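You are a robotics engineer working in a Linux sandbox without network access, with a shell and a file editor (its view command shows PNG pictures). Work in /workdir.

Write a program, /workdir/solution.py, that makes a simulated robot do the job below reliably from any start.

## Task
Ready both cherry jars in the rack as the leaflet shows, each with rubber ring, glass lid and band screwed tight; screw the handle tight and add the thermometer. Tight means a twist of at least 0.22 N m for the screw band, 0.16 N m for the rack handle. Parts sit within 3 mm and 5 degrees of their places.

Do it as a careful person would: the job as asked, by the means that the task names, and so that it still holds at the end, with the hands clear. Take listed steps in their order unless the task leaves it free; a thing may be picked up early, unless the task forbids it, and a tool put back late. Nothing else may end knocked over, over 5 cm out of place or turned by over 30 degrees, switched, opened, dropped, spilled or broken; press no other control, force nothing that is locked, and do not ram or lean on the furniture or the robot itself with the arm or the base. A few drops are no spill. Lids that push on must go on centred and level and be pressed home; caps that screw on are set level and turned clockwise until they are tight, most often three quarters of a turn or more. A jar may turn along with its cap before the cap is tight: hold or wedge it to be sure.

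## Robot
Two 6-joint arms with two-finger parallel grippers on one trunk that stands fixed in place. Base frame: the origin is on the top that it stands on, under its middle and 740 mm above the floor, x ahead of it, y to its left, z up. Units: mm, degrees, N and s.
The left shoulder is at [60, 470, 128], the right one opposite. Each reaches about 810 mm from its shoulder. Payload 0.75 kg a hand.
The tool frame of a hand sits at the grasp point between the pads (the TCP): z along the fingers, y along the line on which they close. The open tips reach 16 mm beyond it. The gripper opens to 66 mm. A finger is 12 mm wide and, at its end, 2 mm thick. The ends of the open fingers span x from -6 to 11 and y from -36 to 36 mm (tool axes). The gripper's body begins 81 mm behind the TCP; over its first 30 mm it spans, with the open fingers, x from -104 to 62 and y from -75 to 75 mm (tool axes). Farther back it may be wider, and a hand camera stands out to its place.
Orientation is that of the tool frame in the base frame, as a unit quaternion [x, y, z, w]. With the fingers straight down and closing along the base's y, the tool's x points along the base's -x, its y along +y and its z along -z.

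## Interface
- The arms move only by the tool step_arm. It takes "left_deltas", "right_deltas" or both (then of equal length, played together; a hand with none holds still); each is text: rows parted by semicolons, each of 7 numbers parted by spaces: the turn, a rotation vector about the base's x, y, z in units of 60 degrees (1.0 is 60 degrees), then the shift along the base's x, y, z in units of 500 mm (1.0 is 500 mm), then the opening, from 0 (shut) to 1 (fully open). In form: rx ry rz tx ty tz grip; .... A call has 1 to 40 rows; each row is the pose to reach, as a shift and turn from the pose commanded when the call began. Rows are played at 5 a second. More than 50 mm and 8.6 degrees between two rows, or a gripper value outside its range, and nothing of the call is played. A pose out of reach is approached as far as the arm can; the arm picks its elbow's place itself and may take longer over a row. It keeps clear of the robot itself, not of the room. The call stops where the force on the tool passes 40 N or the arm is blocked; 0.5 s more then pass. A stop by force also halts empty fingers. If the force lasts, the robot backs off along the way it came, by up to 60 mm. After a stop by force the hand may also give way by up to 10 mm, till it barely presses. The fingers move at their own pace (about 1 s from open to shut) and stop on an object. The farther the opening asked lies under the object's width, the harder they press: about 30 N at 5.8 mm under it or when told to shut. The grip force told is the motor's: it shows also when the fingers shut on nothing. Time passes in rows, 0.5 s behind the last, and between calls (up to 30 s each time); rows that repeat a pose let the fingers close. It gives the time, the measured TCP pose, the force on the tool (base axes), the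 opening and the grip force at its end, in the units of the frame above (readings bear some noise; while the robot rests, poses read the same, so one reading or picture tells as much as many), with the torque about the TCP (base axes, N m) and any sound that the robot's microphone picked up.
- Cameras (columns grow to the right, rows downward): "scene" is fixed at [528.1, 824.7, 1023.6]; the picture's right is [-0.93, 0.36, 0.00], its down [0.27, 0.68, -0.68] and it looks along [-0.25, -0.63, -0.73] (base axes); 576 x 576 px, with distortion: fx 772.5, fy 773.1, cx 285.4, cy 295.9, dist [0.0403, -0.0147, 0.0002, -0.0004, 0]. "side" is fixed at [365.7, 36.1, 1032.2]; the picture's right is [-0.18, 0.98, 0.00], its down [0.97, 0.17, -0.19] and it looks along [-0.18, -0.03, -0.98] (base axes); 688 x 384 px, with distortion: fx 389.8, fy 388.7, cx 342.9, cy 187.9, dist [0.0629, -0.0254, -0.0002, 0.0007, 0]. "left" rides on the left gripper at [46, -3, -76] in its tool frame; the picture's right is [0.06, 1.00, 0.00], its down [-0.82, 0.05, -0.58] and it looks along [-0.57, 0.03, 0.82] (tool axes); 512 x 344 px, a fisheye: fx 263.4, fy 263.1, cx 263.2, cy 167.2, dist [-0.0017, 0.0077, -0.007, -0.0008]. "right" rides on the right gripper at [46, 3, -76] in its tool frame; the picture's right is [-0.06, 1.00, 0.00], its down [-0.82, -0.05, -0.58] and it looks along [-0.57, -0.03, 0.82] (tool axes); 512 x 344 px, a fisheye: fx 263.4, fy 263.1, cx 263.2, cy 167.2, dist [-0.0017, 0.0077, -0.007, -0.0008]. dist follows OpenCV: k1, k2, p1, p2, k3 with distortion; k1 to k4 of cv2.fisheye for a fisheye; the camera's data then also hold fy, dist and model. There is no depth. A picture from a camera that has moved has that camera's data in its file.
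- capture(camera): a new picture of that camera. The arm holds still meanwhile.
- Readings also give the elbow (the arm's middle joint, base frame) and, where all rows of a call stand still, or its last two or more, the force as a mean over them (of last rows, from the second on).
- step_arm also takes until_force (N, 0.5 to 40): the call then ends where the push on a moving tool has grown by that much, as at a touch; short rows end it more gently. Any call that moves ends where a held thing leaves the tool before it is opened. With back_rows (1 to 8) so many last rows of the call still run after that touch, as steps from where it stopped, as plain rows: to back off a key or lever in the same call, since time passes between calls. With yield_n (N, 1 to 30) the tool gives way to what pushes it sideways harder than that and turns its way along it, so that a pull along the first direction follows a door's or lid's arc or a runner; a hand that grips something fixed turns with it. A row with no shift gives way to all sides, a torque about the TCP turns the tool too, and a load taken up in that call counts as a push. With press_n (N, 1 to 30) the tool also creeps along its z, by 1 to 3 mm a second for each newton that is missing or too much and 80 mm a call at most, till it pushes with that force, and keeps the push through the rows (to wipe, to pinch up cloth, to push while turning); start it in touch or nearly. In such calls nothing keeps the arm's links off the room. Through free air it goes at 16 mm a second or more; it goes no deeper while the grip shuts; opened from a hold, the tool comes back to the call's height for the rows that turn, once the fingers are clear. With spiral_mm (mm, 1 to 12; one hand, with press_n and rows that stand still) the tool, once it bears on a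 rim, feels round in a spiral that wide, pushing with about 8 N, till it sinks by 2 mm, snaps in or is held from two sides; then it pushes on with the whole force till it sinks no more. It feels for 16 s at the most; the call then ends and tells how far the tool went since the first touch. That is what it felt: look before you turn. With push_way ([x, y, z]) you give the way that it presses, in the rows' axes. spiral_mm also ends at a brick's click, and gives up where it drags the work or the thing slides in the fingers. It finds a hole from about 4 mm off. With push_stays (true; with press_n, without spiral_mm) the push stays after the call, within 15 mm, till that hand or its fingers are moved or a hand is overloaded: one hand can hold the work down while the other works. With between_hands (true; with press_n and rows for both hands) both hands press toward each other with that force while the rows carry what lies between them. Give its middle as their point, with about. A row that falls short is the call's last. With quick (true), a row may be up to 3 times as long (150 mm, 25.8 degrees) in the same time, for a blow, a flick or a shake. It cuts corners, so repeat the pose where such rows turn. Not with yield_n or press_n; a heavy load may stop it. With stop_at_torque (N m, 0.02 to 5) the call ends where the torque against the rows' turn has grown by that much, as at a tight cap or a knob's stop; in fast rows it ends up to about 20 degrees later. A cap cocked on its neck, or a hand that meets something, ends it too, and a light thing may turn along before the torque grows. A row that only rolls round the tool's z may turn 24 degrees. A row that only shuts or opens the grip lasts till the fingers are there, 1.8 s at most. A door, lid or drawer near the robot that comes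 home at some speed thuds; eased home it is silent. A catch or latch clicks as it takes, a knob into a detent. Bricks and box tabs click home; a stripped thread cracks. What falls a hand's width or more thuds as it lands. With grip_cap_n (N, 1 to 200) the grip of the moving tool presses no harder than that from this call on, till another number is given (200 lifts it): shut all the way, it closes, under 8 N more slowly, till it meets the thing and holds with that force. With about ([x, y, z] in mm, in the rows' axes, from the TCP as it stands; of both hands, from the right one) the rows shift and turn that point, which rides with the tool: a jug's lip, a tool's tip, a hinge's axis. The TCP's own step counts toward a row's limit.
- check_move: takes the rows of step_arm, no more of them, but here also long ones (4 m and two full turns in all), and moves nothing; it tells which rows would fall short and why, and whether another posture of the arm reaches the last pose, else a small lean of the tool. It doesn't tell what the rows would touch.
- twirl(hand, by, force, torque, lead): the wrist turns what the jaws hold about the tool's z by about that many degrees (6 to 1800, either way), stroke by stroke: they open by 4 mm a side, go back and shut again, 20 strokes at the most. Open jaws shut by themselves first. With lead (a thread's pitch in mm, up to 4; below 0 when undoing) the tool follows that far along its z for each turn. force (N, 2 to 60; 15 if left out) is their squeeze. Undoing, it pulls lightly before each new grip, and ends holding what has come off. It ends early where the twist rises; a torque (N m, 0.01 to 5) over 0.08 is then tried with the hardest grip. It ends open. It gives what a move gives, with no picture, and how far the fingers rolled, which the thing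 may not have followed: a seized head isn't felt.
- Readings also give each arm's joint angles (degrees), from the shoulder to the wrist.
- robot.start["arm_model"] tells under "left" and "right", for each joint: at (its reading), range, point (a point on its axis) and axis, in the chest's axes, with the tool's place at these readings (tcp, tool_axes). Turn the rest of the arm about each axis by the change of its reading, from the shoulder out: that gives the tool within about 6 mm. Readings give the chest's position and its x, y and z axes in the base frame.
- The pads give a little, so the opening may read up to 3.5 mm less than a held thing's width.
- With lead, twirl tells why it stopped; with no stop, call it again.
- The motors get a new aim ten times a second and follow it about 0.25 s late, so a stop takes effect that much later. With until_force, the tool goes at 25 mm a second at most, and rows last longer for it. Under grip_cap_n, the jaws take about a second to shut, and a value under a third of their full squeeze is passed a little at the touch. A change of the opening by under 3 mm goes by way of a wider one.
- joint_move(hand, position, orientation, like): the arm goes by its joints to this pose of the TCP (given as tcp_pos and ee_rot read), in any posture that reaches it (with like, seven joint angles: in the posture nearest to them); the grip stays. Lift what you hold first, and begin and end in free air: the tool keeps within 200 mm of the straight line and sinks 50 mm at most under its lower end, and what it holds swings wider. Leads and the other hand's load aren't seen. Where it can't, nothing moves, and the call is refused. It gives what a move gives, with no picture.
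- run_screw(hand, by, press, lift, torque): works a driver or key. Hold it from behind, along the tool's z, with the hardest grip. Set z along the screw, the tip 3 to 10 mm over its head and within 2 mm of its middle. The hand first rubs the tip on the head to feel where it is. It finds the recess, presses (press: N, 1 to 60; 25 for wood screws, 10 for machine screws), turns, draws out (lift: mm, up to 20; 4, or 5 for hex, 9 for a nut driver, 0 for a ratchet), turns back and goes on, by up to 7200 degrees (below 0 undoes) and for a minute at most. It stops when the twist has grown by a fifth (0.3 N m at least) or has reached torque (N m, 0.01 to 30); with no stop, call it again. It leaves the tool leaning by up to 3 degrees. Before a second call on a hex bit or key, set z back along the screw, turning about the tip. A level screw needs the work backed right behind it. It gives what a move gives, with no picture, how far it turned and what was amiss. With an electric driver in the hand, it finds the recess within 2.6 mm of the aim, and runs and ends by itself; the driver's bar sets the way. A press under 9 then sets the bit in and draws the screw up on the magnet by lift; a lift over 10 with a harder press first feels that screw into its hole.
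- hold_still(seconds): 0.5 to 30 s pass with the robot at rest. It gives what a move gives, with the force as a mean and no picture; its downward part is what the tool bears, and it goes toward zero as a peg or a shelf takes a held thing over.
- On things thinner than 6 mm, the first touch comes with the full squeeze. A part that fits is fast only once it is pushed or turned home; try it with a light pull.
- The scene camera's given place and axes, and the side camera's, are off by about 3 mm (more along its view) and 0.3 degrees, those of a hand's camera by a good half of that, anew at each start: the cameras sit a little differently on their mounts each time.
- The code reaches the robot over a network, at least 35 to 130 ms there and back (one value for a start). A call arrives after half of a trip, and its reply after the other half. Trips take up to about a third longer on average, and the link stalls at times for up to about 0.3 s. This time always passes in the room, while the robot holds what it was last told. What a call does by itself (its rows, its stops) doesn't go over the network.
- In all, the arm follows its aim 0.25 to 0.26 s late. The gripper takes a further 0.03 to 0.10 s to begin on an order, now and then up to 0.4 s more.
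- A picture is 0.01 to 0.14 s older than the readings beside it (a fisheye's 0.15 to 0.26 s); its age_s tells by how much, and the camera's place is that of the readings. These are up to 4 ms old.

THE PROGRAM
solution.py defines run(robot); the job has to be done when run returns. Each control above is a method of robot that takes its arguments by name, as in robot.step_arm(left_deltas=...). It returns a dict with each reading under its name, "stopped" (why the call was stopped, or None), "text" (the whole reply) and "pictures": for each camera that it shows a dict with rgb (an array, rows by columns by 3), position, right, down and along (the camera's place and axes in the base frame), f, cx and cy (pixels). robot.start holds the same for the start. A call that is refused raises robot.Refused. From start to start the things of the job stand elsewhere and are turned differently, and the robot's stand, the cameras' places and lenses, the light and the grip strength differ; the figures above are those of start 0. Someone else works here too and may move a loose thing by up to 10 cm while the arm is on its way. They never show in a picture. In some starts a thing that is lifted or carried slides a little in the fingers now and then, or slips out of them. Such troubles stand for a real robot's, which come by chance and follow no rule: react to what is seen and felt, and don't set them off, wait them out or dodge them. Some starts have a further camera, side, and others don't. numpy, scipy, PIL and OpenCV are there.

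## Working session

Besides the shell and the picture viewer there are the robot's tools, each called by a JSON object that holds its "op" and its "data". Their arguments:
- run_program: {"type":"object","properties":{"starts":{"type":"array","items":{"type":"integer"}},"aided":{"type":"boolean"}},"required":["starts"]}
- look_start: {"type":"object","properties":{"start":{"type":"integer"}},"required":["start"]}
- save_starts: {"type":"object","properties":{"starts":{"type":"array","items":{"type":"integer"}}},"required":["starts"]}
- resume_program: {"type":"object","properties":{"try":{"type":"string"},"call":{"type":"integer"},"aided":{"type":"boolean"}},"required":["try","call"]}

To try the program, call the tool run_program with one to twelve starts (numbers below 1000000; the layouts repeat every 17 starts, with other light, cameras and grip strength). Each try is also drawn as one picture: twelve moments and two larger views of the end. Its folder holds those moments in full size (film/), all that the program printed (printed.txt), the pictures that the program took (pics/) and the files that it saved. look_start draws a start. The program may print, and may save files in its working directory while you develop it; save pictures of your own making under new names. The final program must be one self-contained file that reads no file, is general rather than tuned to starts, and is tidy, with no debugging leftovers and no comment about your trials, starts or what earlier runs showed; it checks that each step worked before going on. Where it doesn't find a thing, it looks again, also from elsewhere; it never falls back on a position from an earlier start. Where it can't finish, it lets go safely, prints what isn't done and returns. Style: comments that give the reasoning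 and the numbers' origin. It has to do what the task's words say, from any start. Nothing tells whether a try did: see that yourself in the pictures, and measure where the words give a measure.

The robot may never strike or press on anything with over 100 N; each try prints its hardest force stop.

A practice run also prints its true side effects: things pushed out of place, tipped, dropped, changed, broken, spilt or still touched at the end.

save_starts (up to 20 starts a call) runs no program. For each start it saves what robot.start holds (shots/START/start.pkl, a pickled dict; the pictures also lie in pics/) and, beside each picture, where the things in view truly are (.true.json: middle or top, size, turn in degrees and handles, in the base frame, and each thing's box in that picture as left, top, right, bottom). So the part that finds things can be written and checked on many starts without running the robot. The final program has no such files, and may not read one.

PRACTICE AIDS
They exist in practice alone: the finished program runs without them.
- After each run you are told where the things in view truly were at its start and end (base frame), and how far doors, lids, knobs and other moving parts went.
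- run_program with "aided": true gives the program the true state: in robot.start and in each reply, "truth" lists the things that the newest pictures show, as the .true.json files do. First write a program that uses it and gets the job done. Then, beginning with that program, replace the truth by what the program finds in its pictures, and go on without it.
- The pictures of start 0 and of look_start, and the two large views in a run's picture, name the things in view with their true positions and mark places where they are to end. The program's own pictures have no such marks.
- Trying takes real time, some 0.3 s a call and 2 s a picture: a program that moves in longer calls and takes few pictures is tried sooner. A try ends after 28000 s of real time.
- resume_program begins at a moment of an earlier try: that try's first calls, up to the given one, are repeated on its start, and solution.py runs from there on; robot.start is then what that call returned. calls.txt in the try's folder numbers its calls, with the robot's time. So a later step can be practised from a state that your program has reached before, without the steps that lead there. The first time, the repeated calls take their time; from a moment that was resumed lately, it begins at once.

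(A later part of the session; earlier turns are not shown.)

```bash
cd /workdir; cat src/c_view.py src/d_calib.py
```

```text
# ---------------------------------------------------------------- pictures

# Colour mixes (R, G, B) in which a part stands out from the grey table and the wood.
CHANNELS = {"green": (-1, 1, 0), "orange": (1, -1.3, 0), "yellow": (0.5, 0.5, -1),
            "red": (1, -0.6, -0.4), "bright": (0.33, 0.34, 0.33)}


class View:
    """A picture of a hand camera, with the arm's state when it was taken."""

    def __init__(self, picture, arm):
        self.arm, self.q = arm, arm.q.copy()
        self.opening = arm.opening
        self.focal = np.array([picture["f"], picture["fy"]])
        self.centre = np.array([picture["cx"], picture["cy"]])
        self.dist = np.array(picture["dist"])[:4]
        self.shape = picture["rgb"].shape[:2]
        self.channels = {}
        self.place()
        # The table is grey: scaling by it takes out the light's colour and strength.
        rgb = picture["rgb"].astype(np.float32)
        top = rgb.max(2)
        grey = self.clear & (top > 60) & (top - rgb.min(2) < 0.2 * top)
        self.rgb = rgb * (150 / np.median(rgb[grey], axis=0) if grey.sum() > 500 else 1)

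    def place(self):
        """Set the camera's pose from the arm's calibration, and mask the fingers."""
        self.p, self.axes = self.arm.camera(self.q)
        self.tcp, self.tool = self.arm.pose(self.q)
        hidden = np.zeros(self.shape, np.uint8)
        # A finger's outline (tool frame; y from its pad outward), back to the picture's edge.
        outline = np.array([[19, 90, -24], [18, 20, -24], [9, 2, 15], [9, 0, 15], [-1, 0, 15],
                            [-14, 0, -60], [-14, 0, -110], [-14, 90, -110]], float)
        outline = np.vstack([np.linspace(a, b, 6) for a, b in zip(outline, outline[1:])])
        for side in (-1, 1):
            points = (outline + [0, self.opening / 2, 0]) * [1, side, 1]
            cv2.fillPoly(hidden, [np.int32(np.round(self.project(self.tcp + points @ self.tool.T)))], 1)
        self.clear = cv2.dilate(hidden, np.ones((7, 7), np.uint8)) == 0

    def stretch(self, angle):
        """The fisheye's image radius per unit of angle from its axis."""
        k, square = self.dist, angle * angle
        return 1 + square * (k[0] + square * (k[1] + square * (k[2] + square * k[3])))

    def project(self, points, pose=None):
        p, axes = pose or (self.p, self.axes)
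        v = (points - p) @ axes
        radius = np.hypot(v[..., 0], v[..., 1]) + 1e-9
        angle = np.minimum(np.arctan2(radius, v[..., 2]), 1.5)
        return v[..., :2] * (angle * self.stretch(angle) / radius)[..., None] * self.focal + self.centre

    def on_plane(self, pixels, z):
        """Where the rays of these pixels meet the level plane at height z."""
        xy = (pixels - self.centre) / self.focal
        radius = np.linalg.norm(xy, axis=-1) + 1e-9
        angle = radius
        for _ in range(5):
            angle = radius / self.stretch(angle)
        rays = np.concatenate([xy * (np.sin(angle) / radius)[..., None], np.cos(angle)[..., None]], -1) @ self.axes.T
        return self.p + rays * ((z - self.p[2]) / np.minimum(rays[..., 2], -1e-3))[..., None]

    def channel(self, name):
        if name not in self.channels:
            self.channels[name] = cv2.GaussianBlur(np.float32(self.rgb @ CHANNELS[name]), (0, 0), 0.8)
        return self.channels[name]

    def sample(self, name, pixels):
        return map_coordinates(self.channel(name), [pixels[..., 1], pixels[..., 0]], order=1, mode="nearest")

    def shows(self, pixels, fingers=False):
        """Which of these pixels lie in the picture, and beside the fingers unless those are meant."""
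        height, width = self.shape
        u, v = np.round(pixels[..., 0]).astype(int), np.round(pixels[..., 1]).astype(int)
        inside = (u > 2) & (u < width - 3) & (v > 2) & (v < height - 3)
        return inside if fingers else inside & self.clear[np.clip(v, 0, height - 1), np.clip(u, 0, width - 1)]

    def edges(self, name, pixels, normals, window, sign):
        """Steepest fall (sign 1), rise (-1) or either (0) of a channel within `window` pixels
        along each normal: its offset, and its slope per pixel (0 where there is none)."""
        steps = np.arange(-window - 0.5, window + 0.75, 0.5)
        profile = self.sample(name, pixels[:, None] + steps[:, None] * normals[:, None])
        slope = profile[:, :-2] - profile[:, 2:]
        slope = slope * sign if sign else abs(slope)
        k = np.clip(slope.argmax(1), 1, slope.shape[1] - 2)
        before, peak, after = (slope[np.arange(len(k)), k + i] for i in (-1, 0, 1))
        offset = steps[k + 1] + 0.25 * (before - after) / np.minimum(before - 2 * peak + after, -1e-6)
        real = (peak >= before) & (peak >= after)
        return np.where(real, offset, 0), np.where(real, peak, 0)

    def across(self, points, tangents):
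        """Pixels of points on a line, and the line's normals in the picture."""
        pixels = self.project(points)
        along = unit(self.project(points + 0.1 * tangents) - pixels)
        return pixels, np.stack([along[:, 1], -along[:, 0]], 1)

    def dark_spots(self):
        """Middles of the small, round, dark spots."""
        grey = self.channel("bright")
        around = cv2.morphologyEx(grey, cv2.MORPH_CLOSE, cv2.getStructuringElement(cv2.MORPH_ELLIPSE, (19, 19)))
        darkness = 1 - (grey + 4) / (around + 4)
        _, labels, stats, middles = cv2.connectedComponentsWithStats(np.uint8(darkness > 0.33))
        spots = []
        for label, (x, y, w, h, area) in enumerate(stats):
            corners = np.array([[x, y], [x + w, y + h], [x + w, y], [x, y + h]])
            if 4 <= area <= 260 and area > 0.58 * w * h and max(w, h) <= 2.3 * min(w, h) and self.shows(corners).all():
                box = np.s_[y - 2:y + h + 2, x - 2:x + w + 2]
                weight = np.clip(darkness[box] - 0.15, 0, None) * cv2.dilate(np.uint8(labels[box] == label), None)
                weight = np.minimum(weight, 0.8 * weight.max())
                spots.append([(weight * grid).sum() / weight.sum() for grid in np.mgrid[box][::-1]])
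        return np.array(spots).reshape(-1, 2)


def solve_robustly(residuals, x, prior, spread, rounds=3):
    """Gauss-Newton with a Gaussian prior. Residuals come in standard deviations; large ones
    count little (Cauchy weights). Gives the solution and its covariance."""
    for _ in range(rounds):
        r = residuals(x)
        jacobian = np.stack([(residuals(x + step) - r) / 1e-4 for step in np.diag(spread * 1e-4)], 1)
        weight = 1 / (1 + (r / 2) ** 2)
        normal = jacobian.T @ (jacobian * weight[:, None]) + np.eye(len(x))
        x = x - spread * np.linalg.solve(normal, jacobian.T @ (weight * r) + (x - prior) / spread)
    return x, np.linalg.inv(normal) * np.outer(spread, spread)


# ---------------------------------------------------------------- rack and calibration

# The rack's own frame: x along it, the origin under the stud.
RACK_FLOOR = 8.0
CUP_SPACING = 66.0
# Seven drain holes in each cup: one in the middle and six on a circle.
HOLES = np.array([[side * CUP_SPACING, 0, RACK_FLOOR] + radius * flat(k * 60 * DEG)
                  for side in (1, -1) for k, radius in enumerate([0] + [18.15] * 6)])


def on_rack(rack, points):
    """Points of the rack's frame in the base frame; rack is (x, y, bearing)."""
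    return np.asarray(points, float) @ spin(UP * rack[2]).T + at_height(rack, 0)


def holes_near(view, rack, reach):
    """Match the view's dark spots to holes that lie within `reach` mm of where `rack` puts them:
    (holes' numbers, their pixels, their common offset), or None."""
    pixels = view.dark_spots()
    offsets = (view.on_plane(pixels, RACK_FLOOR)[:, None] - on_rack(rack, HOLES))[..., :2] @ [1, 1j]
    best = max(offsets[abs(offsets) < reach], key=lambda offset: np.exp(-abs(offsets - offset) ** 2 / 4).sum(), default=None)
    if best is None:
        return None
    spots, numbers = np.nonzero(abs(offsets - best) < 2.5)
    mean = offsets[spots, numbers].mean()
    return (numbers, pixels[spots], np.array([mean.real, mean.imag, 0])) if len(spots) >= 5 else None


def match_holes(view, known=None):
    """Find the rack by its holes, wherever it stands: (rack, holes' numbers, their pixels).
    Both ends look alike: the rack is taken to point the same way as the `known` one."""
    pixels = view.dark_spots()
    spots = view.on_plane(pixels, RACK_FLOOR)[:, :2] @ [1, 1j]
    model = HOLES[:, :2] @ [1, 1j]
    best, found = 7.5, None   # more than one cup's worth of holes
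    # Try each pair of spots as the cups' middles; an uncalibrated camera misjudges size by 15 %.
    for i, j in zip(*np.nonzero(np.triu(abs(abs(spots[:, None] - spots) / (2 * CUP_SPACING) - 1) < 0.15))):
        scale = (spots[i] - spots[j]) / (2 * CUP_SPACING)
        if known is not None and np.cos(np.angle(scale) - known[2]) < 0:
            scale = -scale
        middle = (spots[i] + spots[j]) / 2
        gaps = abs((middle + scale * model)[:, None] - spots)
        score = np.exp(-(gaps.min(1) / 3.5) ** 2).sum()
        if score > best:
            numbers = np.nonzero(gaps.min(1) < 4)[0]
            best = score
            found = np.array([middle.real, middle.imag, np.angle(scale)]), numbers, pixels[gaps.argmin(1)[numbers]]
    return found


def finger_lines():
    """Points and tangents (tool frame) on three edges of each fully open finger."""
    half = FULL_OPEN / 2
    lines = [((-2, half, 10), (-8.6, half, -28), 16), ((6.5, half, 15), (1.5, half, 15), 5),
             ((9.7, half + 3.8, 11), (15.4, half + 16.7, -17.8), 16)]
    points = [np.linspace(a, b, n) * [1, side, 1] for a, b, n in lines for side in (1, -1)]
    return np.vstack(points), np.vstack([np.tile(unit(p[-1] - p[0]), (len(p), 1)) for p in points])


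def fit_mount(arm, views):
    """How the camera is shifted on its mount, from the outline of the open fingers."""
    points, tangents = finger_lines()
    for window in (12, 6, 3, 2):
        seen = []
        for view in views:
            view.place()
            world = view.tcp + points @ view.tool.T
            pixels, normals = view.across(world, tangents @ view.tool.T)
            offset, slope = view.edges("bright", pixels, normals, window, 0)
            keep = slope > 12
            seen.append((view, world[keep], (pixels + offset[:, None] * normals)[keep], normals[keep]))
        now = arm.errors[9:12].copy()

        def residuals(shift):
            return np.hstack([((view.project(world - view.tool @ (shift - now)) - pixels) * normals).sum(1)
                              for view, world, pixels, normals in seen]) / (0.2 * window)

        arm.errors[9:12] = solve_robustly(residuals, now, np.zeros(3), ERROR_SPREAD[9:12])[0]
    return arm.errors[9:12].copy()


def calibrate(arms, mounts, sightings, rack):
    """Fit the arms' errors and the rack's place to all sightings of its holes.
    Gives the rack and the mean pixel error of each sighting."""
    prior = np.r_[np.hstack([np.r_[np.zeros(9), mounts.get(arm, np.zeros(3)), np.zeros(3)] for arm in arms]), rack]
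    spread = np.r_[np.tile(np.r_[ERROR_SPREAD[:9], [0.4] * 3, ERROR_SPREAD[12:]], len(arms)), 50, 50, 0.3]
    known = {}

    def misses(x):
        holes = on_rack(x[-3:], HOLES)
        result = []
        for view, numbers, pixels in sightings:
            errors = x[15 * arms.index(view.arm):][:15]
            key = (id(view), errors.tobytes())
            if key not in known:
                known[key] = view.arm.camera(view.q, errors)
            result.append(view.project(holes[numbers], known[key]) - pixels)
        return result

    x = np.r_[np.hstack([arm.errors for arm in arms]), rack]
    for noise in (10, 2, 0.4):
        x = solve_robustly(lambda y: np.vstack(misses(y)).ravel() / noise, x, prior, spread, 2)[0]
    for k, arm in enumerate(arms):
        arm.errors = x[15 * k:15 * k + 15]
    return x[-3:], [np.linalg.norm(m, axis=1).mean() for m in misses(x)]
```

```bash
cd /workdir; cat src/e_parts.py
```

```text
# ---------------------------------------------------------------- parts

# A cylindrical wall of a part, between two heights over its foot. Going outward across its
# outline, the colour channel falls (sign 1) or rises (-1) by at least `step` a pixel.
Wall = namedtuple("Wall", "radius low high bore channel sign step")
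# face, tint: on this circle (radius, height) the colour's (R, G, B, 1) times tint is positive.
# rest: height of the foot where the part waits. pinch: the point of the pads (tool frame) that
# takes the part at the height `waist`, where it is `width` wide; squeeze: with so many newtons.
# entry: how far over its seat the part first meets what it goes onto or into.
Kind = namedtuple("Kind", "name count radius height walls face tint rest pinch waist width squeeze entry stem",
                  defaults=[[]])

REDDISH = (1, -1.7, 0, 0)
# The glass is too faint to measure, but the juice shows sharply through the neck's bore.
JAR = Kind("jar", 2, 29, 106, [Wall(14.9, 91.5, 106, True, "bright", -1, 12)],
           (4, 98), REDDISH, 0, (3.5, 0, 8), 91, 46.6, 200, 20)
RING = Kind("rubber ring", 2, 23.7, 3, [Wall(23.8, 0.3, 2.7, False, "orange", 1, 8), Wall(18.1, 0.3, 2.7, True, "orange", -1, 8)],
            (21, 2), REDDISH, 17, (4, 0, 12.5), 1.5, 47, 12, 10)
LID = Kind("glass lid", 2, 23.5, 12.5, [Wall(23.5, 11, 11, False, "green", 1, 1.5)],
           (15, 12), (-1.05, 1, 0, 0), 0, (4, 0, 12), 7, 46.8, 20, 7)
# The band's sides mirror the table, so only its flat top is used. What is screwed on is
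# gripped on the wrist's axis (x = 0), so that it turns on the spot.
BAND = Kind("screw band", 2, 26.7, 28.3, [Wall(26.3, 27.8, 27.8, False, "yellow", 1, 6), Wall(17.4, 28, 28, True, "yellow", -1, 6)],
            (21.5, 28), (0, 0.8, -1, 0), 0, (0.5, 0, 5), 19, 53.4, 200, 18)
HANDLE = Kind("rack handle", 1, 15.5, 163, [Wall(15.45, 141, 161, False, "bright", -1, 8)],
              (8, 160), (-1, -1, -1, 270), 6, (0.5, 0, 4), 151, 31, 200, 12,
              [Wall(7.7, 0, 36, False, "bright", 0, 4)])
THERMOMETER = Kind("thermometer", 1, 7.7, 152, [Wall(7.7, 132, 151, False, "red", 1, 8)],
                   (3, 150), REDDISH, 6, (3.5, 0, 10), 145, 15.4, 20, 36,
                   [Wall(6, 0, 47, False, "bright", 0, 4), Wall(6, 47, 120, False, "yellow", 1, 2)])
KINDS = JAR, RING, LID, BAND, HANDLE, THERMOMETER
# The thermometer's tube, by its dark mouth.
TUBE = Kind("tube", 1, 9, 43.5, [Wall(6.75, 43.5, 43.5, True, "bright", -1, 10)],
            (3, 43.5), (-1, -1, -1, 200), 0, None, 0, 0, 0, 0)

ROUND = np.array([flat(angle) for angle in np.arange(48) * 7.5 * DEG])


class Part:
    """A part's place: its foot and axis, and how much of its outline the pictures bore out."""

    def __init__(self, kind, foot, axis=UP, support=0.0):
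        self.kind, self.foot, self.axis, self.support = kind, np.array(foot, float), axis, support

    def at(self, height):
        return self.foot + height * self.axis

    @property
    def top(self):
        return self.at(self.kind.height)

    @property
    def tilt(self):
        return angle_between(self.axis, UP)

    def into(self, p, axes):
        """The same part in the frame of a tool with this pose."""
        return Part(self.kind, (self.foot - p) @ axes, self.axis @ axes, self.support)

    def out_of(self, p, axes):
        return Part(self.kind, p + axes @ self.foot, axes @ self.axis, self.support)


def outline(part, view, walls):
    """For each wall, the points (part's frame) on the two rims that bound it in this view."""
    eye = (view.p - part.foot) @ swing(UP, part.axis)
    for wall in walls:
        points = []
        for height, other in {(wall.high, wall.low), (wall.low, wall.high)}:
            rim = ROUND * wall.radius + height * UP
            if height == other:
                points.append(rim)
            elif wall.bore:   # the line of sight has to pass through the other rim as well
                beyond = eye + (rim - eye) * (other - eye[2]) / (height - eye[2])
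                points.append(rim[np.hypot(beyond[:, 0], beyond[:, 1]) < wall.radius - 0.07 * abs(other - height)])
            else:             # the upper rim where the wall faces away, else the lower one
                points.append(rim[(((eye - rim) * ROUND).sum(1) > 0) == (height < other)])
        yield wall, np.vstack(points)


def measure(guess, views, shift=(4, 4, 1.5), tilt=0.01 * DEG, walls=None, windows=(9, 4, 2, 2)):
    """Fit a part's outline to the edges in these views. `shift` (mm, at its top) and `tilt`
    tell how far the guess may be off; `windows` how many pixels to search, round by round."""
    kind = guess.kind
    spread = np.r_[shift, tilt, tilt]

    def moved(x):
        axis = spin(np.r_[x[3:], 0]) @ guess.axis
        return Part(kind, guess.top + x[:3] - kind.height * axis, axis)

    def placed(part, points):
        return part.foot + points @ swing(UP, part.axis).T

    x = np.zeros(5)
    for window in windows:
        part, seen, expected = moved(x), [], 0
        for view in views:
            found = []
            for wall, points in outline(part, view, walls or kind.walls):
                world = placed(part, points)
                pixels, normals = view.across(world, np.cross(world - part.foot, part.axis) / wall.radius)
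                keep = view.shows(pixels)
                offset, slope = view.edges(wall.channel, pixels, normals, window, wall.sign)
                expected += keep.sum()
                keep &= slope > wall.step
                found.append((points[keep], (pixels + offset[:, None] * normals)[keep], normals[keep]))
            seen.append((view, *(np.vstack(column) for column in zip(*found))))

        def misses(y):
            there = moved(y)
            return np.hstack([((view.project(placed(there, points)) - pixels) * normals).sum(1)
                              for view, points, pixels, normals in seen])

        # Neighbouring edge points share their errors, hence the generous half pixel.
        x = solve_robustly(lambda y: misses(y) / (0.25 * window), x, np.zeros(5), spread, 2)[0]
    part = moved(x)
    # An outline that is mostly hidden proves little: ask for a third of a full circle.
    part.support = (abs(misses(x)) < 1).sum() / max(expected, 16 * len(views))
    return part


def has_colour(part, view):
    pixels = view.project(part.at(part.kind.face[1]) + part.kind.face[0] * ROUND @ swing(UP, part.axis).T)
    u, v = np.round(pixels[view.shows(pixels)]).astype(int).T
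    return len(u) > 8 and np.median(view.rgb[v, u] @ part.kind.tint[:3]) + part.kind.tint[3] > 0


def spot(view, kind, area, rest=None):
    """The parts of this kind that the view shows in `area`, the clearest first."""
    found = [measure(guess, [view], windows=(4, 2, 2))
             for guess in scan(view, kind, kind.rest if rest is None else rest, area) if has_colour(guess, view)]
    return sorted((part for part in found if part.support > 0.6), key=lambda part: -part.support)


def across_ribs(view, ring):
    """Bearing at right angles to the two ribs that show through a waiting ring."""
    x, y = np.meshgrid(*[np.arange(-15.0, 15.5, 0.5)] * 2)
    gy, gx = np.gradient(view.sample("bright", view.project(ring.foot + np.dstack([x, y, np.full(x.shape, -1.0)]))))
    return np.angle((((gx + 1j * gy) ** 2)[np.hypot(x, y) < 14]).sum()) / 2


def scan(view, kind, rest, area):
    """Places in `area` (x0, y0, x1, y1) where the view shows something like the outline of a
    part whose foot is at height `rest`: a Hough transform on the planes of its rims."""
    pitch = 1.5
    grid = np.stack(np.meshgrid(np.arange(area[0], area[2], pitch), np.arange(area[1], area[3], pitch)), -1)
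    score = np.zeros(grid.shape[:2], np.float32)
    for wall in kind.walls:
        reach = int(wall.radius / pitch) + 4
        dx, dy = np.meshgrid(*[np.arange(-reach, reach + 1) * pitch] * 2)
        distance = np.hypot(dx, dy) + 1e-6
        circle = np.exp(-((distance - wall.radius) / 2) ** 2)
        for height in {wall.low, wall.high}:
            pixels = view.project(np.dstack([grid, np.full(grid.shape[:2], rest + height)]))
            plan = cv2.remap(view.channel(wall.channel), np.float32(pixels), None, cv2.INTER_LINEAR)
            gy, gx = np.gradient(plan)
            weight = -wall.sign * view.shows(pixels) / (np.hypot(gx, gy) + wall.step)
            for gradient, way in ((gx, dx), (gy, dy)):
                score += cv2.filter2D(np.float32(gradient * weight), -1, np.float32(circle * way / distance / circle.sum()),
                                      borderType=cv2.BORDER_CONSTANT) / len(kind.walls)
    peaks = np.argwhere((score > 0.2) & (score == cv2.dilate(score, np.ones((15, 15), np.uint8))))
    peaks = sorted(peaks, key=lambda peak: -score[tuple(peak)])[:12]
    return [Part(kind, at_height(grid[tuple(peak)], rest)) for peak in peaks]
```

```bash
cd /workdir; cat src/f_plan.py src/dev_log.py
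```

```text
# ---------------------------------------------------------------- room to move

SAFE_HEIGHT = 215.0   # an empty hand's TCP at this height clears the tallest part by 30 mm
AMPLE = 16.0          # more clearance than this is no better


def shell(foot, radius, height, axis=UP):
    """Points on the wall and the top of a cylinder, as an obstacle."""
    ring = radius * ROUND[::3] @ swing(UP, axis).T
    wall = [foot + h * axis + ring for h in np.linspace(0, height, int(height / 20) + 2)[1:]]
    return np.vstack(wall + [foot + height * axis + share * ring[::2] for share in (0.2, 0.6)])


def stand(arms):
    """The robot's own stand: the leaning post in the middle, and each arm's foot and motor box."""
    origin = np.zeros(3)
    shells = [shell(origin, 45, 55), shell(origin, 28, 95), shell(85 * UP, 20, 420, unit(np.array([-0.33, 0, 1])))]
    for arm in arms:
        foot = at_height(arm.shoulder, 0)
        shells += [shell(foot, 100, 20), shell(foot, 62, 150), shell(foot - [110, 0, 0], 55, 80)]
    return np.vstack(shells)


def clearance(poses, opening, load, cloud):
    """Least gap between the obstacle points and the hand with its load, over these poses."""
    p, axes = (np.array(column) for column in zip(*poses))
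    v = np.einsum("nmi,nij->nmj", cloud - p[:, None], axes).reshape(-1, 3)
    v = v[np.hypot(v[:, 0], v[:, 1]) < 150]
    x, y, z = v[:, 0], abs(v[:, 1]), v[:, 2]
    back, beside = TIP - z, y - opening / 2
    # Each solid is given by its distances beyond its faces.
    solids = [(abs(x - 2.5) - 8.5 - np.minimum(0.2 * back, 9), -beside, 0.9 * (beside - 3 - 0.45 * back), -back, back - 100),
              (abs(x) - 40, y - 75, abs(z + 105) - 24),        # the fingers' rail
              (abs(x + 21) - 83, y - 40, abs(z + 110) - 45),   # the camera and its paddle
              (np.hypot(x, y) - 50, abs(z + 190) - 60)]        # the wrist
    if load:
        along = (v - load.foot) @ load.axis
        across = np.linalg.norm(np.cross(v - load.foot, load.axis), axis=1)
        solids.append((across - load.kind.radius, -along, along - load.kind.height))
    return min(np.max(faces, axis=0).min(initial=100) for faces in solids)


def stances(arm, point, hold, lean, heights, opening, load, cloud, headings=None):
    """Tool axes with which `hold` (tool frame) can stand at these heights over `point`:
    (merit, clearance, axes), the best first."""
    outward = bearing(point - arm.shoulder)
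    found = []
    for heading in outward + np.arange(-150, 151, 10) * DEG if headings is None else headings:
        axes = pointing(heading, lean)
        poses = [(point + h * UP - axes @ hold, axes) for h in heights]
        if all(arm.reaches(*pose) for pose in poses):
            gap = clearance(poses, opening, load, cloud)
            # Near its natural heading the arm is best calibrated and quickest.
            found.append((min(gap, AMPLE) - 1.5 * abs(wrap(heading - outward)), gap, axes))
    return sorted(found, key=lambda stance: -stance[0])


def crossing(arm, corners, axes0, axes1, height, pace):
    """Poses for each leg of a way over these corners, no lower than `height` where the arm
    gets that high. The wrist rolls evenly, and never through its stop."""
    rolls = arm.roll_for(corners[0], axes0), arm.roll_for(corners[-1], axes1)
    leans = lean_of(axes0), lean_of(axes1)
    lengths = np.array([apart(a, b) + 1e-3 for a, b in zip(corners, corners[1:])])
    marks = np.r_[0, np.cumsum(lengths)] / lengths.sum()
    legs = []
    for a, b, begin, end in zip(corners, corners[1:], marks, marks[1:]):
        turn = (end - begin) * (abs(rolls[1] - rolls[0]) + abs(leans[1] - leans[0]))
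        legs.append([])
        for t in np.r_[0, eased(max(np.linalg.norm(b - a) / pace, turn / (8 * DEG)))]:
            p, share = a + t * (b - a), begin + t * (end - begin)
            axes = pointing(bearing(p - arm.shoulder) + np.interp(share, (0, 1), rolls), np.interp(share, (0, 1), leans))
            z = max(height, np.interp(share, (0, 1), (corners[0][2], corners[-1][2])))
            legs[-1].append((at_height(p, min(z, arm.ceiling(p, axes))), axes))
    return legs


def route(arm, p, axes, cloud, pace, least_height):
    """The shortest way to a pose that leaves ample room: up, across (round one corner if need
    be) and down. Gives the poses of the legs across."""
    here, axes0 = arm.pose()
    middle = (here + p) / 2
    detours = [[]] + [[at_height(centre + radius * way, middle[2])] for way in ROUND[::6]
                      for centre, radius in ((p, 90), (here, 90), (middle, 60), (middle, 150))]
    options = [(sum(map(apart, [here] + via, via + [p])) + 80 * len(via) + sum(max(height - end[2], 0) for end in (here, p)), via, height)
               for via in detours for height in np.arange(max(least_height, min(here[2], p[2])), 400, 20)]
    enough = min(AMPLE, clearance([(p, axes)], arm.opening, arm.load, cloud) - 1)
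    best, best_gap = None, 3.0
    for _, via, height in sorted(options, key=lambda option: option[0]):
        legs = crossing(arm, [here] + via + [p], axes0, axes, height, pace)
        poses = sum(legs, [])
        gap = clearance(poses, arm.opening, arm.load, cloud)
        if gap > best_gap and all(arm.reaches(*pose) for pose in poses):
            best, best_gap = legs, gap + 1
            if gap >= enough:
                break
    if best is None:
        raise Trouble("the %s arm finds no free way" % arm.side)
    return best


def travel(arm, p, axes, cloud, least_height=0.0):
    # An open jar is carried slowly, so that the juice does not slop.
    pace = 16.0 if arm.load and arm.load.kind is JAR else 28.0
    legs = route(arm, p, axes, cloud, pace, least_height)
    if legs[0][0][0][2] > arm.pose()[0][2] + 3:
        arm.go(*legs[0][0], 0.6 * pace)
    for leg in legs:
        arm.follow(leg[1:])
    if legs[-1][-1][0][2] > p[2] + 1:
        arm.go(p, axes, 0.6 * pace)

# ---------------------------------------------------------------- DEV ONLY
import pickle, sys, os, time, traceback
np.set_printoptions(precision=2, suppress=True, linewidth=250)
LOG = []
TRUTH = []
_F = open('dev.txt', 'w') if os.path.basename(os.getcwd()) != 'workdir' else sys.stdout
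NAMES = {'jar': 'open jar of cherries', 'thermometer': 'bottling thermometer'}
def dbg(*a):
    print(len(LOG) - 1, *[round(float(x), 2) if isinstance(x, (float, np.floating)) else x for x in a], file=_F, flush=True)
def _truth(kind, p):
    T = [t for t in TRUTH if t['name'] == NAMES.get(kind.name, kind.name)]
    return min(T, key=lambda t: apart(t['centre'], p), default=None)
def truth_of(kind, p):
    t = _truth(kind, p)
    return t and (t['centre'], t['foot_top_z'], t['tilt'], t['yaw'])
def off_truth(part):
    t = _truth(part.kind, part.foot)
    return t and ('off', np.round(part.at(part.kind.height / 2) - t['centre'], 1), t['foot_top_z'], 'tilt', t['tilt'])
def show_truth():
    return ' | '.join('%s %s y%s t%s' % (t['name'][-6:], [int(v) for v in t['centre']], t['yaw'], t['tilt']) for t in TRUTH if abs(t['centre'][1]) < 190 and t['name'] not in ('leaflet', 'handle holder', 'ring board'))
class Logged:
    def __init__(s, r):
        s.r = r; s.start = r.start; s.Refused = r.Refused; LOG.append(('start', {}, r.start)); TRUTH[:] = r.start.get('truth') or []
    def __getattr__(s, n):
        def f(**k):
            o = getattr(s.r, n)(**k); LOG.append((n, k, o))
            if o.get('truth'): TRUTH[:] = o['truth']
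            if 'text' in o and 'chest axes' in o['text']:
                extra = [l for l in o['text'].split('\n') if not l.startswith(('t:', 'left_', 'right_', 'chest ', 'left joints', 'right joints'))]
                if extra or o['stopped']: dbg('TEXT', o['stopped'], extra)
            return o
        return f
STATE = {}
def dump():
    pickle.dump(LOG, open('log.pkl', 'wb'))
    job = STATE.get('job')
    if job: pickle.dump(({a.side: a.errors for a in job.arms}, job.rack), open('cal.pkl', 'wb'))
```

```bash
cd /workdir; cat src/g_job.py
```

```text
# ---------------------------------------------------------------- the workplace

# Where things may stand (x0, y0, x1, y1): between the arms' feet and within their reach.
TABLE = (-130, -460, 430, 460)
TUBE_PLACE = np.array([0.0, -42.0, 0.0])


class Workplace:
    """What is known about the rack and the parts, and the looking that keeps it up to date."""

    def __init__(self, robot):
        self.arms = [Arm(robot, "left"), Arm(robot, "right")]
        self.stand = stand(self.arms)
        self.rack = None
        self.loose = []     # parts seen beside the rack; their support adds up over the views
        self.fitted = []    # parts in the rack
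        self.holder = []
        self.views, self.sightings, self.mounts = [], [], {}

    def waiting(self, kind):
        """The best attested loose parts of a kind, as many as are still to be fitted."""
        used = self.fitted + [arm.load for arm in self.arms if arm.load]
        parts = sorted((part for part in self.loose if part.kind is kind), key=lambda part: -part.support)
        return parts[:max(kind.count - sum(part.kind is kind for part in used), 0)]

    def obstacles(self, but=()):
        shells = [self.stand] + self.holder
        if self.rack is not None:
            shells += [shell(cup, 36, 28) for cup in on_rack(self.rack, HOLES[::7] * [1, 1, 0])]
            shells += [shell(on_rack(self.rack, side * TUBE_PLACE), TUBE.radius, TUBE.height) for side in (1, -1)]
        for part in self.fitted + [part for kind in KINDS for part in self.waiting(kind)]:
            if part not in but:
                shells.append(shell(part.foot, part.kind.radius, part.kind.height, part.axis))
        return np.vstack(shells)

    def move(self, arm, p, axes, least_height=0.0):
        """Bring a hand to a pose, once the other hand has left the middle of the table."""
        for other in self.arms:
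            if other is not arm:
                self.park(other)
        travel(arm, p, axes, self.obstacles(), least_height)

    def park(self, arm):
        p = np.array([260, 450 * arm.sign, 260.0])
        if apart(arm.pose()[0], p) > 30:
            travel(arm, p, pointing(0), self.obstacles(), SAFE_HEIGHT)

    def notice(self, view):
        """Bring the list of loose parts up to date from a view."""
        x, y = view.p[:2] + 50 * flat(heading_of(view.tool))[:2]
        area = (max(x - 220, TABLE[0]), max(y - 220, TABLE[1]), min(x + 220, TABLE[2]), min(y + 220, TABLE[3]))
        for kind in KINDS:
            if not kind.count - sum(part.kind is kind for part in self.fitted):
                continue
            seen = [part for part in spot(view, kind, area) if not self.in_rack(part)]
            for old in [part for part in self.loose if part.kind is kind]:
                new = min(seen, key=lambda part: apart(part.foot, old.foot), default=None)
                if new and apart(new.foot, old.foot) < 25:
                    seen.remove(new)
                    old.foot, old.support = new.foot, min(old.support + new.support, 2.5)
                elif plainly_shows(view, old):
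                    old.support *= 0.25
            self.loose += seen
        self.loose = [part for part in self.loose if part.support > 0.2]

    def in_rack(self, part):
        x, y, _ = abs((part.foot - at_height(self.rack, 0)) @ spin(UP * self.rack[2]))
        return x < 108 and y < 56

    def survey(self, arms, places):
        """Look down from high over each of these places (x, distance from the middle)."""
        for arm in arms:
            for x, out in places:
                axes = pointing(-arm.sign * 90 * DEG, -15 * DEG)
                p = np.array([x, out * arm.sign, 245.0])
                if arm.reaches(p, axes) and clearance([(p, axes)], FULL_OPEN, None, self.stand) > AMPLE:
                    self.move(arm, p, axes, SAFE_HEIGHT)
                    self.notice(arm.look())

    def missing(self):
        return [kind for kind in KINDS if len(self.waiting(kind)) + sum(part.kind is kind for part in self.fitted) < kind.count]

    def sight_rack(self, arm, plan, least_height):
        """Take calibration pictures of the rack's holes. The plan's rows: turn from the arm's
        natural heading, lean, the camera's height, how far the rack lies off the plumb line."""
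        for turn, lean, height, slant in plan:
            target = np.array([170.0, 0, 0]) if self.rack is None else at_height(self.rack, 0)
            heading = bearing(target - arm.shoulder) + turn * DEG
            axes = pointing(heading, lean * DEG)
            p = target + height * (UP - np.tan(slant * DEG) * flat(heading)) - axes @ arm.mount
            if not arm.reaches(p, axes) or clearance([(p, axes)], FULL_OPEN, None, self.obstacles()) < AMPLE:
                dbg('skip', turn, p)
                continue
            self.move(arm, p, axes, least_height)
            view = arm.look()
            self.views.append(view)
            if arm not in self.mounts:
                self.mounts[arm] = fit_mount(arm, [view])
            match = match_holes(view, self.rack)
            dbg(arm.side, p, match and (match[0], len(match[1])))
            if match:
                self.rack = match[0] if self.rack is None else self.rack
                self.sightings.append((view, *match[1:]))
        self.mounts[arm] = fit_mount(arm, [view for view in self.views if view.arm is arm])
        self.refit()

    def refit(self):
        """Calibrate, leaving out sightings that the others contradict."""
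        while self.sightings:
            self.rack, errors = calibrate(self.arms, self.mounts, self.sightings, self.rack)
            dbg('rack', self.rack[:2], self.rack[2] / DEG, np.array(errors))
            if max(errors) < 1.2:
                break
            del self.sightings[int(np.argmax(errors))]

    def find_tube(self):
        """Turn the rack's frame so that the tube is on its right side."""
        support = []
        for side in (1, -1):
            guess = Part(TUBE, on_rack(self.rack, side * TUBE_PLACE))
            for view, _, _ in self.sightings:
                view.place()
            support.append(sum(has_colour(guess, view) for view, _, _ in self.sightings))
        dbg('tube', support)
        if support[1] > support[0]:
            self.rack = self.rack + [0, 0, np.pi]

    def get_bearings(self):
        for arm in self.arms:
            self.park(arm)
        for arm in self.arms:
            self.sight_rack(arm, [(0, 5, 310, 30), (-70, 10, 295, 22), (-30, -5, 300, 18), (0, 20, 290, 38),
                                  (30, -5, 300, 18), (70, 10, 295, 22)], SAFE_HEIGHT)
            self.survey([arm], [(270, 110), (280, 230), (170, 320), (60, 240), (170, 170)])
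        if self.missing():
            self.survey(self.arms, [(330, 330), (330, 170), (170, 60), (0, 200), (0, 300), (170, 240)])
        for kind in (HANDLE, THERMOMETER):
            self.holder += [shell(at_height(part.foot, 0), 42, 40) for part in self.waiting(kind)]
        for arm in self.arms[::-1]:
            self.sight_rack(arm, [(-60, 5, 240, 20), (-20, 15, 210, 30), (0, 0, 220, 15), (20, 15, 210, 30), (60, 5, 240, 20)], 0)
        self.find_tube()
        for part in self.loose:
            dbg(part.kind.name, part.foot, part.support, off_truth(part))


def plainly_shows(view, part):
    """Whether a part that stood there could not be overlooked in this view."""
    rim = part.top + 1.2 * part.kind.radius * ROUND
    return apart(view.p, part.top) < 0.7 * (view.p - part.top)[2] and view.shows(view.project(rim)).mean() > 0.8


# ---------------------------------------------------------------- the job

HOVER = 12.0    # a part is lined up this far over what it goes onto
# Sideways offsets to try, one after the other, when a part does not go in.
SEARCH = [np.zeros(3)] * 2 + [radius * way for radius in (1.6, 3.2) for way in ROUND[[0, 24, 8, 32, 16, 40]]]


def hold_for(kind, lean):
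    """A part of this kind as a hand with this lean holds it, in the tool frame."""
    axis = UP @ pointing(0, lean)
    return Part(kind, kind.pinch - kind.waist * axis, axis)


class Job(Workplace):
    """The leaflet's steps."""

    def stance_at(self, arm, kind, seat):
        """Tool axes for setting a part on its seat, leaning no more than the reach demands."""
        cloud = self.obstacles()
        cloud = cloud[np.linalg.norm((cloud - seat)[:, :2], axis=1) > (10 if kind.stem else 37)]
        for lean in np.arange(0, 41, 2) * DEG:
            held = hold_for(kind, lean)
            heights = (0, kind.entry + HOVER + 6)
            options = stances(arm, seat, held.foot, lean, heights, min(kind.width + 8, FULL_OPEN), None, cloud)
            if options and options[0][1] > 2:
                return options[0][2]
        raise Trouble("the %s arm cannot get at the %s's place" % (arm.side, kind.name))

    def stance_for(self, arm, part, lean, headings=None):
        """(merit, clearance, axes) for picking a part up with this lean, or None."""
        kind = part.kind
        options = stances(arm, part.foot, hold_for(kind, lean).foot, lean, (0, 30, 60),
                          min(kind.width + 24, FULL_OPEN), None, self.obstacles(but=[part]), headings)
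        return options[0] if options and options[0][1] > 0 else None

    def fetch(self, arm, kind, lean):
        """Pick up a loose part of this kind."""
        for attempt in range(6):
            options = [(self.stance_for(arm, part, lean), part) for part in self.waiting(kind)]
            options = [(stance, part) for stance, part in options if stance]
            if not options:
                self.survey([arm], [(270, 110), (280, 230), (170, 320), (60, 240), (170, 170)])
                continue
            (_, gap, axes), part = max(options, key=lambda option: option[0][0] + option[1].support)
            dbg('fetch', kind.name, part.foot, 'gap %.0f heading %.0f lean %.0f' % (gap, heading_of(axes) / DEG, lean / DEG))
            if self.pick(arm, part, axes):
                return
        raise Trouble("no %s could be picked up" % kind.name)

    def pick(self, arm, part, axes):
        """Look closely at a loose part and take it. False if it is not as it was last seen."""
        kind, lean = part.kind, lean_of(axes)
        held = hold_for(kind, lean)
        over = kind.height - kind.waist + TIP - kind.pinch[2] + 14   # the fingertips clear its top
        before = part.foot
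        p = part.foot - axes @ held.foot + (over + 60) * UP
        self.move(arm, at_height(p, min(p[2], arm.ceiling(p, axes))), axes)
        view = arm.look()
        self.notice(view)
        if part not in self.waiting(kind) or apart(part.foot, before) > 20:
            return False
        headings = None
        if kind is RING:
            headings = across_ribs(view, part) + np.pi / 2 + np.add.outer([0, np.pi], np.arange(-30, 31, 10) * DEG).ravel()
        stance = self.stance_for(arm, part, lean, headings)
        if not stance:
            return False
        axes = stance[2]
        self.move(arm, part.foot - axes @ held.foot + over * UP, axes)
        view = arm.look()
        found = measure(part, [view], shift=(5, 5, 2.5))
        dbg('close', found.foot, found.support, off_truth(found))
        if found.support < 0.5 or not has_colour(found, view):
            part.support = 0
            self.notice(view)
            return False
        if not self.take(arm, found, held):
            return False
        self.loose.remove(part)
        return True

    def take(self, arm, part, held):
        """Come down round a part and grip it."""
        kind = part.kind
        pinch, waist = np.array(kind.pinch), part.at(kind.waist)
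        arm.asked_opening = min(kind.width + 24, FULL_OPEN)
        reached = (arm.lower(pinch, waist + 10 * UP, 2.0, step=6.0) and arm.lower(pinch, waist, 0.7)
                   or arm.where(pinch)[2] < waist[2] + 2.5)
        if reached:
            before = part.into(*arm.pose())
            arm.grip(0, grip_cap_n=kind.squeeze)
            arm.grip(0)
            dbg('gripped', arm.opening, before.foot - held.foot)
            if abs(arm.opening - kind.width) < 4:
                # The pads centre the part and set it square to them.
                axis = unit(before.axis * [1, 0, 1])
                arm.load = Part(kind, before.at(kind.waist) * [1, 0, 1] - kind.waist * axis, axis)
                arm.rise(45 if kind.stem else 25, 8.0)
                return True
        arm.grip(FULL_OPEN)
        arm.rise(45)
        return False

    def check_load(self, arm):
        """Measure how the part sits in the fingers now."""
        kind = arm.load.kind
        view = arm.look()
        if abs(arm.opening - kind.width) > 5:
            raise Slipped("the %s slipped out of the fingers" % kind.name)
        guess = arm.load.out_of(view.tcp, view.tool)
        part = measure(guess, [view], shift=(2, 2, 2), tilt=(3 if kind is RING else 1.5 if kind.stem else 0.5) * DEG, walls=kind.walls + kind.stem)
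        new = part.into(view.tcp, view.tool)
        dbg('in hand', new.foot, new.foot - arm.load.foot, 'top', new.top - arm.load.top, 'tilt', part.tilt / DEG, part.support, off_truth(part))
        arm.load = new

    def insert(self, arm, seat, axes):
        """Set the held part onto its seat, feeling round if it does not go in."""
        kind = arm.load.kind
        hover = seat + (kind.entry + HOVER) * UP
        self.move(arm, hover + 6 * UP - axes @ arm.load.foot, axes)
        for offset in SEARCH:
            self.check_load(arm)
            upright = swing(axes @ arm.load.axis, UP) @ axes
            arm.go(hover + offset - upright @ arm.load.foot, upright, 4.0)
            foot, goal = arm.load.foot, seat + offset
            if arm.lower(foot, goal + (kind.entry + 3) * UP, 0.4) and arm.lower(foot, goal + (kind.entry - 4) * UP, 3.0, 0.2, 2.5):
                arm.lower(foot, goal + (2 if kind is RING else -3) * UP, 6.0, 1.5)
            left = arm.where(foot)[2] - seat[2]
            dbg('inserted', kind.name, arm.where(foot) - seat, truth_of(kind, arm.where(foot)))
            if left < (4 if kind is not HANDLE else 9):
                return
            arm.rise(kind.entry + HOVER + 6 - left, 5.0)
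        raise Trouble("the %s does not go into its place" % kind.name)

    def let_go(self, arm):
        kind = arm.load.kind
        part = arm.load.out_of(*arm.pose())
        arm.grip(min(kind.width + 14, FULL_OPEN))
        arm.load = None
        arm.asked_opening = arm.asked_opening
        arm.rise(kind.height - kind.waist + TIP - kind.pinch[2] + 16, 6.0)
        arm.grip(FULL_OPEN)
        return part

    def inspect(self, arm, part, axes=None):
        """Measure a part in the rack from just over it."""
        if axes is not None:
            self.move(arm, part.top + 28 * UP - 5 * axes[:, 0], axes)
        view = arm.look()
        found = measure(part, [view], shift=(4, 4, 3), tilt=0.3 * DEG)
        dbg('inspect', part.kind.name, found.foot, found.support, off_truth(found))
        return found

    def arm_for(self, kind):
        return min(self.arms, key=lambda arm: sum(apart(part.foot, arm.shoulder) for part in self.waiting(kind)))

    def fit(self, arm, kind, seat, axes):
        self.fetch(arm, kind, lean_of(axes))
        self.insert(arm, seat, axes)

    def work(self):
        self.get_bearings()
        stacks = [[Part(TUBE, cup)] for cup in on_rack(self.rack, HOLES[::7])]
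        for kind, height in ((JAR, 0), (RING, 96), (LID, 99), (BAND, 94)):
            arm = self.arm_for(kind)
            for stack in sorted(stacks, key=lambda stack: -apart(stack[0].foot, arm.shoulder)):
                seat = stack[0].foot + height * UP
                axes = self.stance_at(arm, kind, seat)
                dbg('=====', kind.name, arm.side, seat, heading_of(axes) / DEG, lean_of(axes) / DEG)
                if kind is JAR:
                    self.move(arm, seat + 36 * UP - axes @ hold_for(kind, lean_of(axes)).foot, axes)
                    match = holes_near(arm.look(), self.rack, 8)
                    dbg('cup', match and (len(match[0]), match[2]))
                    seat = seat + match[2]
                else:
                    under = self.inspect(arm, stack[-1], axes)
                    seat = at_height(under.foot, seat[2])
                self.fit(arm, kind, seat, axes)
                if kind is BAND:
                    self.screw(arm)
                part = self.let_go(arm)
                stack.append(self.inspect(arm, part))
                self.fitted.append(stack[-1])
        for kind, place, height in ((HANDLE, np.zeros(3), 11), (THERMOMETER, TUBE_PLACE, 8)):
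            arm = self.arm_for(kind)
            seat = at_height(on_rack(self.rack, place), height)
            axes = self.stance_at(arm, kind, seat)
            dbg('=====', kind.name, arm.side, seat, heading_of(axes) / DEG, lean_of(axes) / DEG)
            self.move(arm, seat + 48 * UP - axes @ hold_for(kind, lean_of(axes)).foot, axes)
            view = arm.look()
            tube = measure(Part(TUBE, on_rack(self.rack, TUBE_PLACE)), [view], shift=(5, 5, 0.1))
            dbg('tube', tube.foot - on_rack(self.rack, TUBE_PLACE), tube.support)
            seat = seat + at_height(tube.foot - on_rack(self.rack, TUBE_PLACE), 0)
            self.fit(arm, kind, seat, axes)
            if kind is HANDLE:
                self.screw(arm)
            self.fitted.append(self.inspect(arm, self.let_go(arm)))
        for arm in self.arms:
            self.park(arm)

    def screw(self, arm):
        dbg('before screw', show_truth())
        for _ in range(2):
            r = arm.robot.twirl(hand=arm.side, by=360, force=30, torque=0.3, lead=3)
            arm.read(r)
            dbg('twirl', r['text'][-300:], arm.where(arm.load.foot), show_truth())


def run(robot):
    robot = Logged(robot)
    try:
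        job = STATE['job'] = Job(robot)
        job.work()
    except Exception:
        traceback.print_exc()
    finally:
        dump()
```

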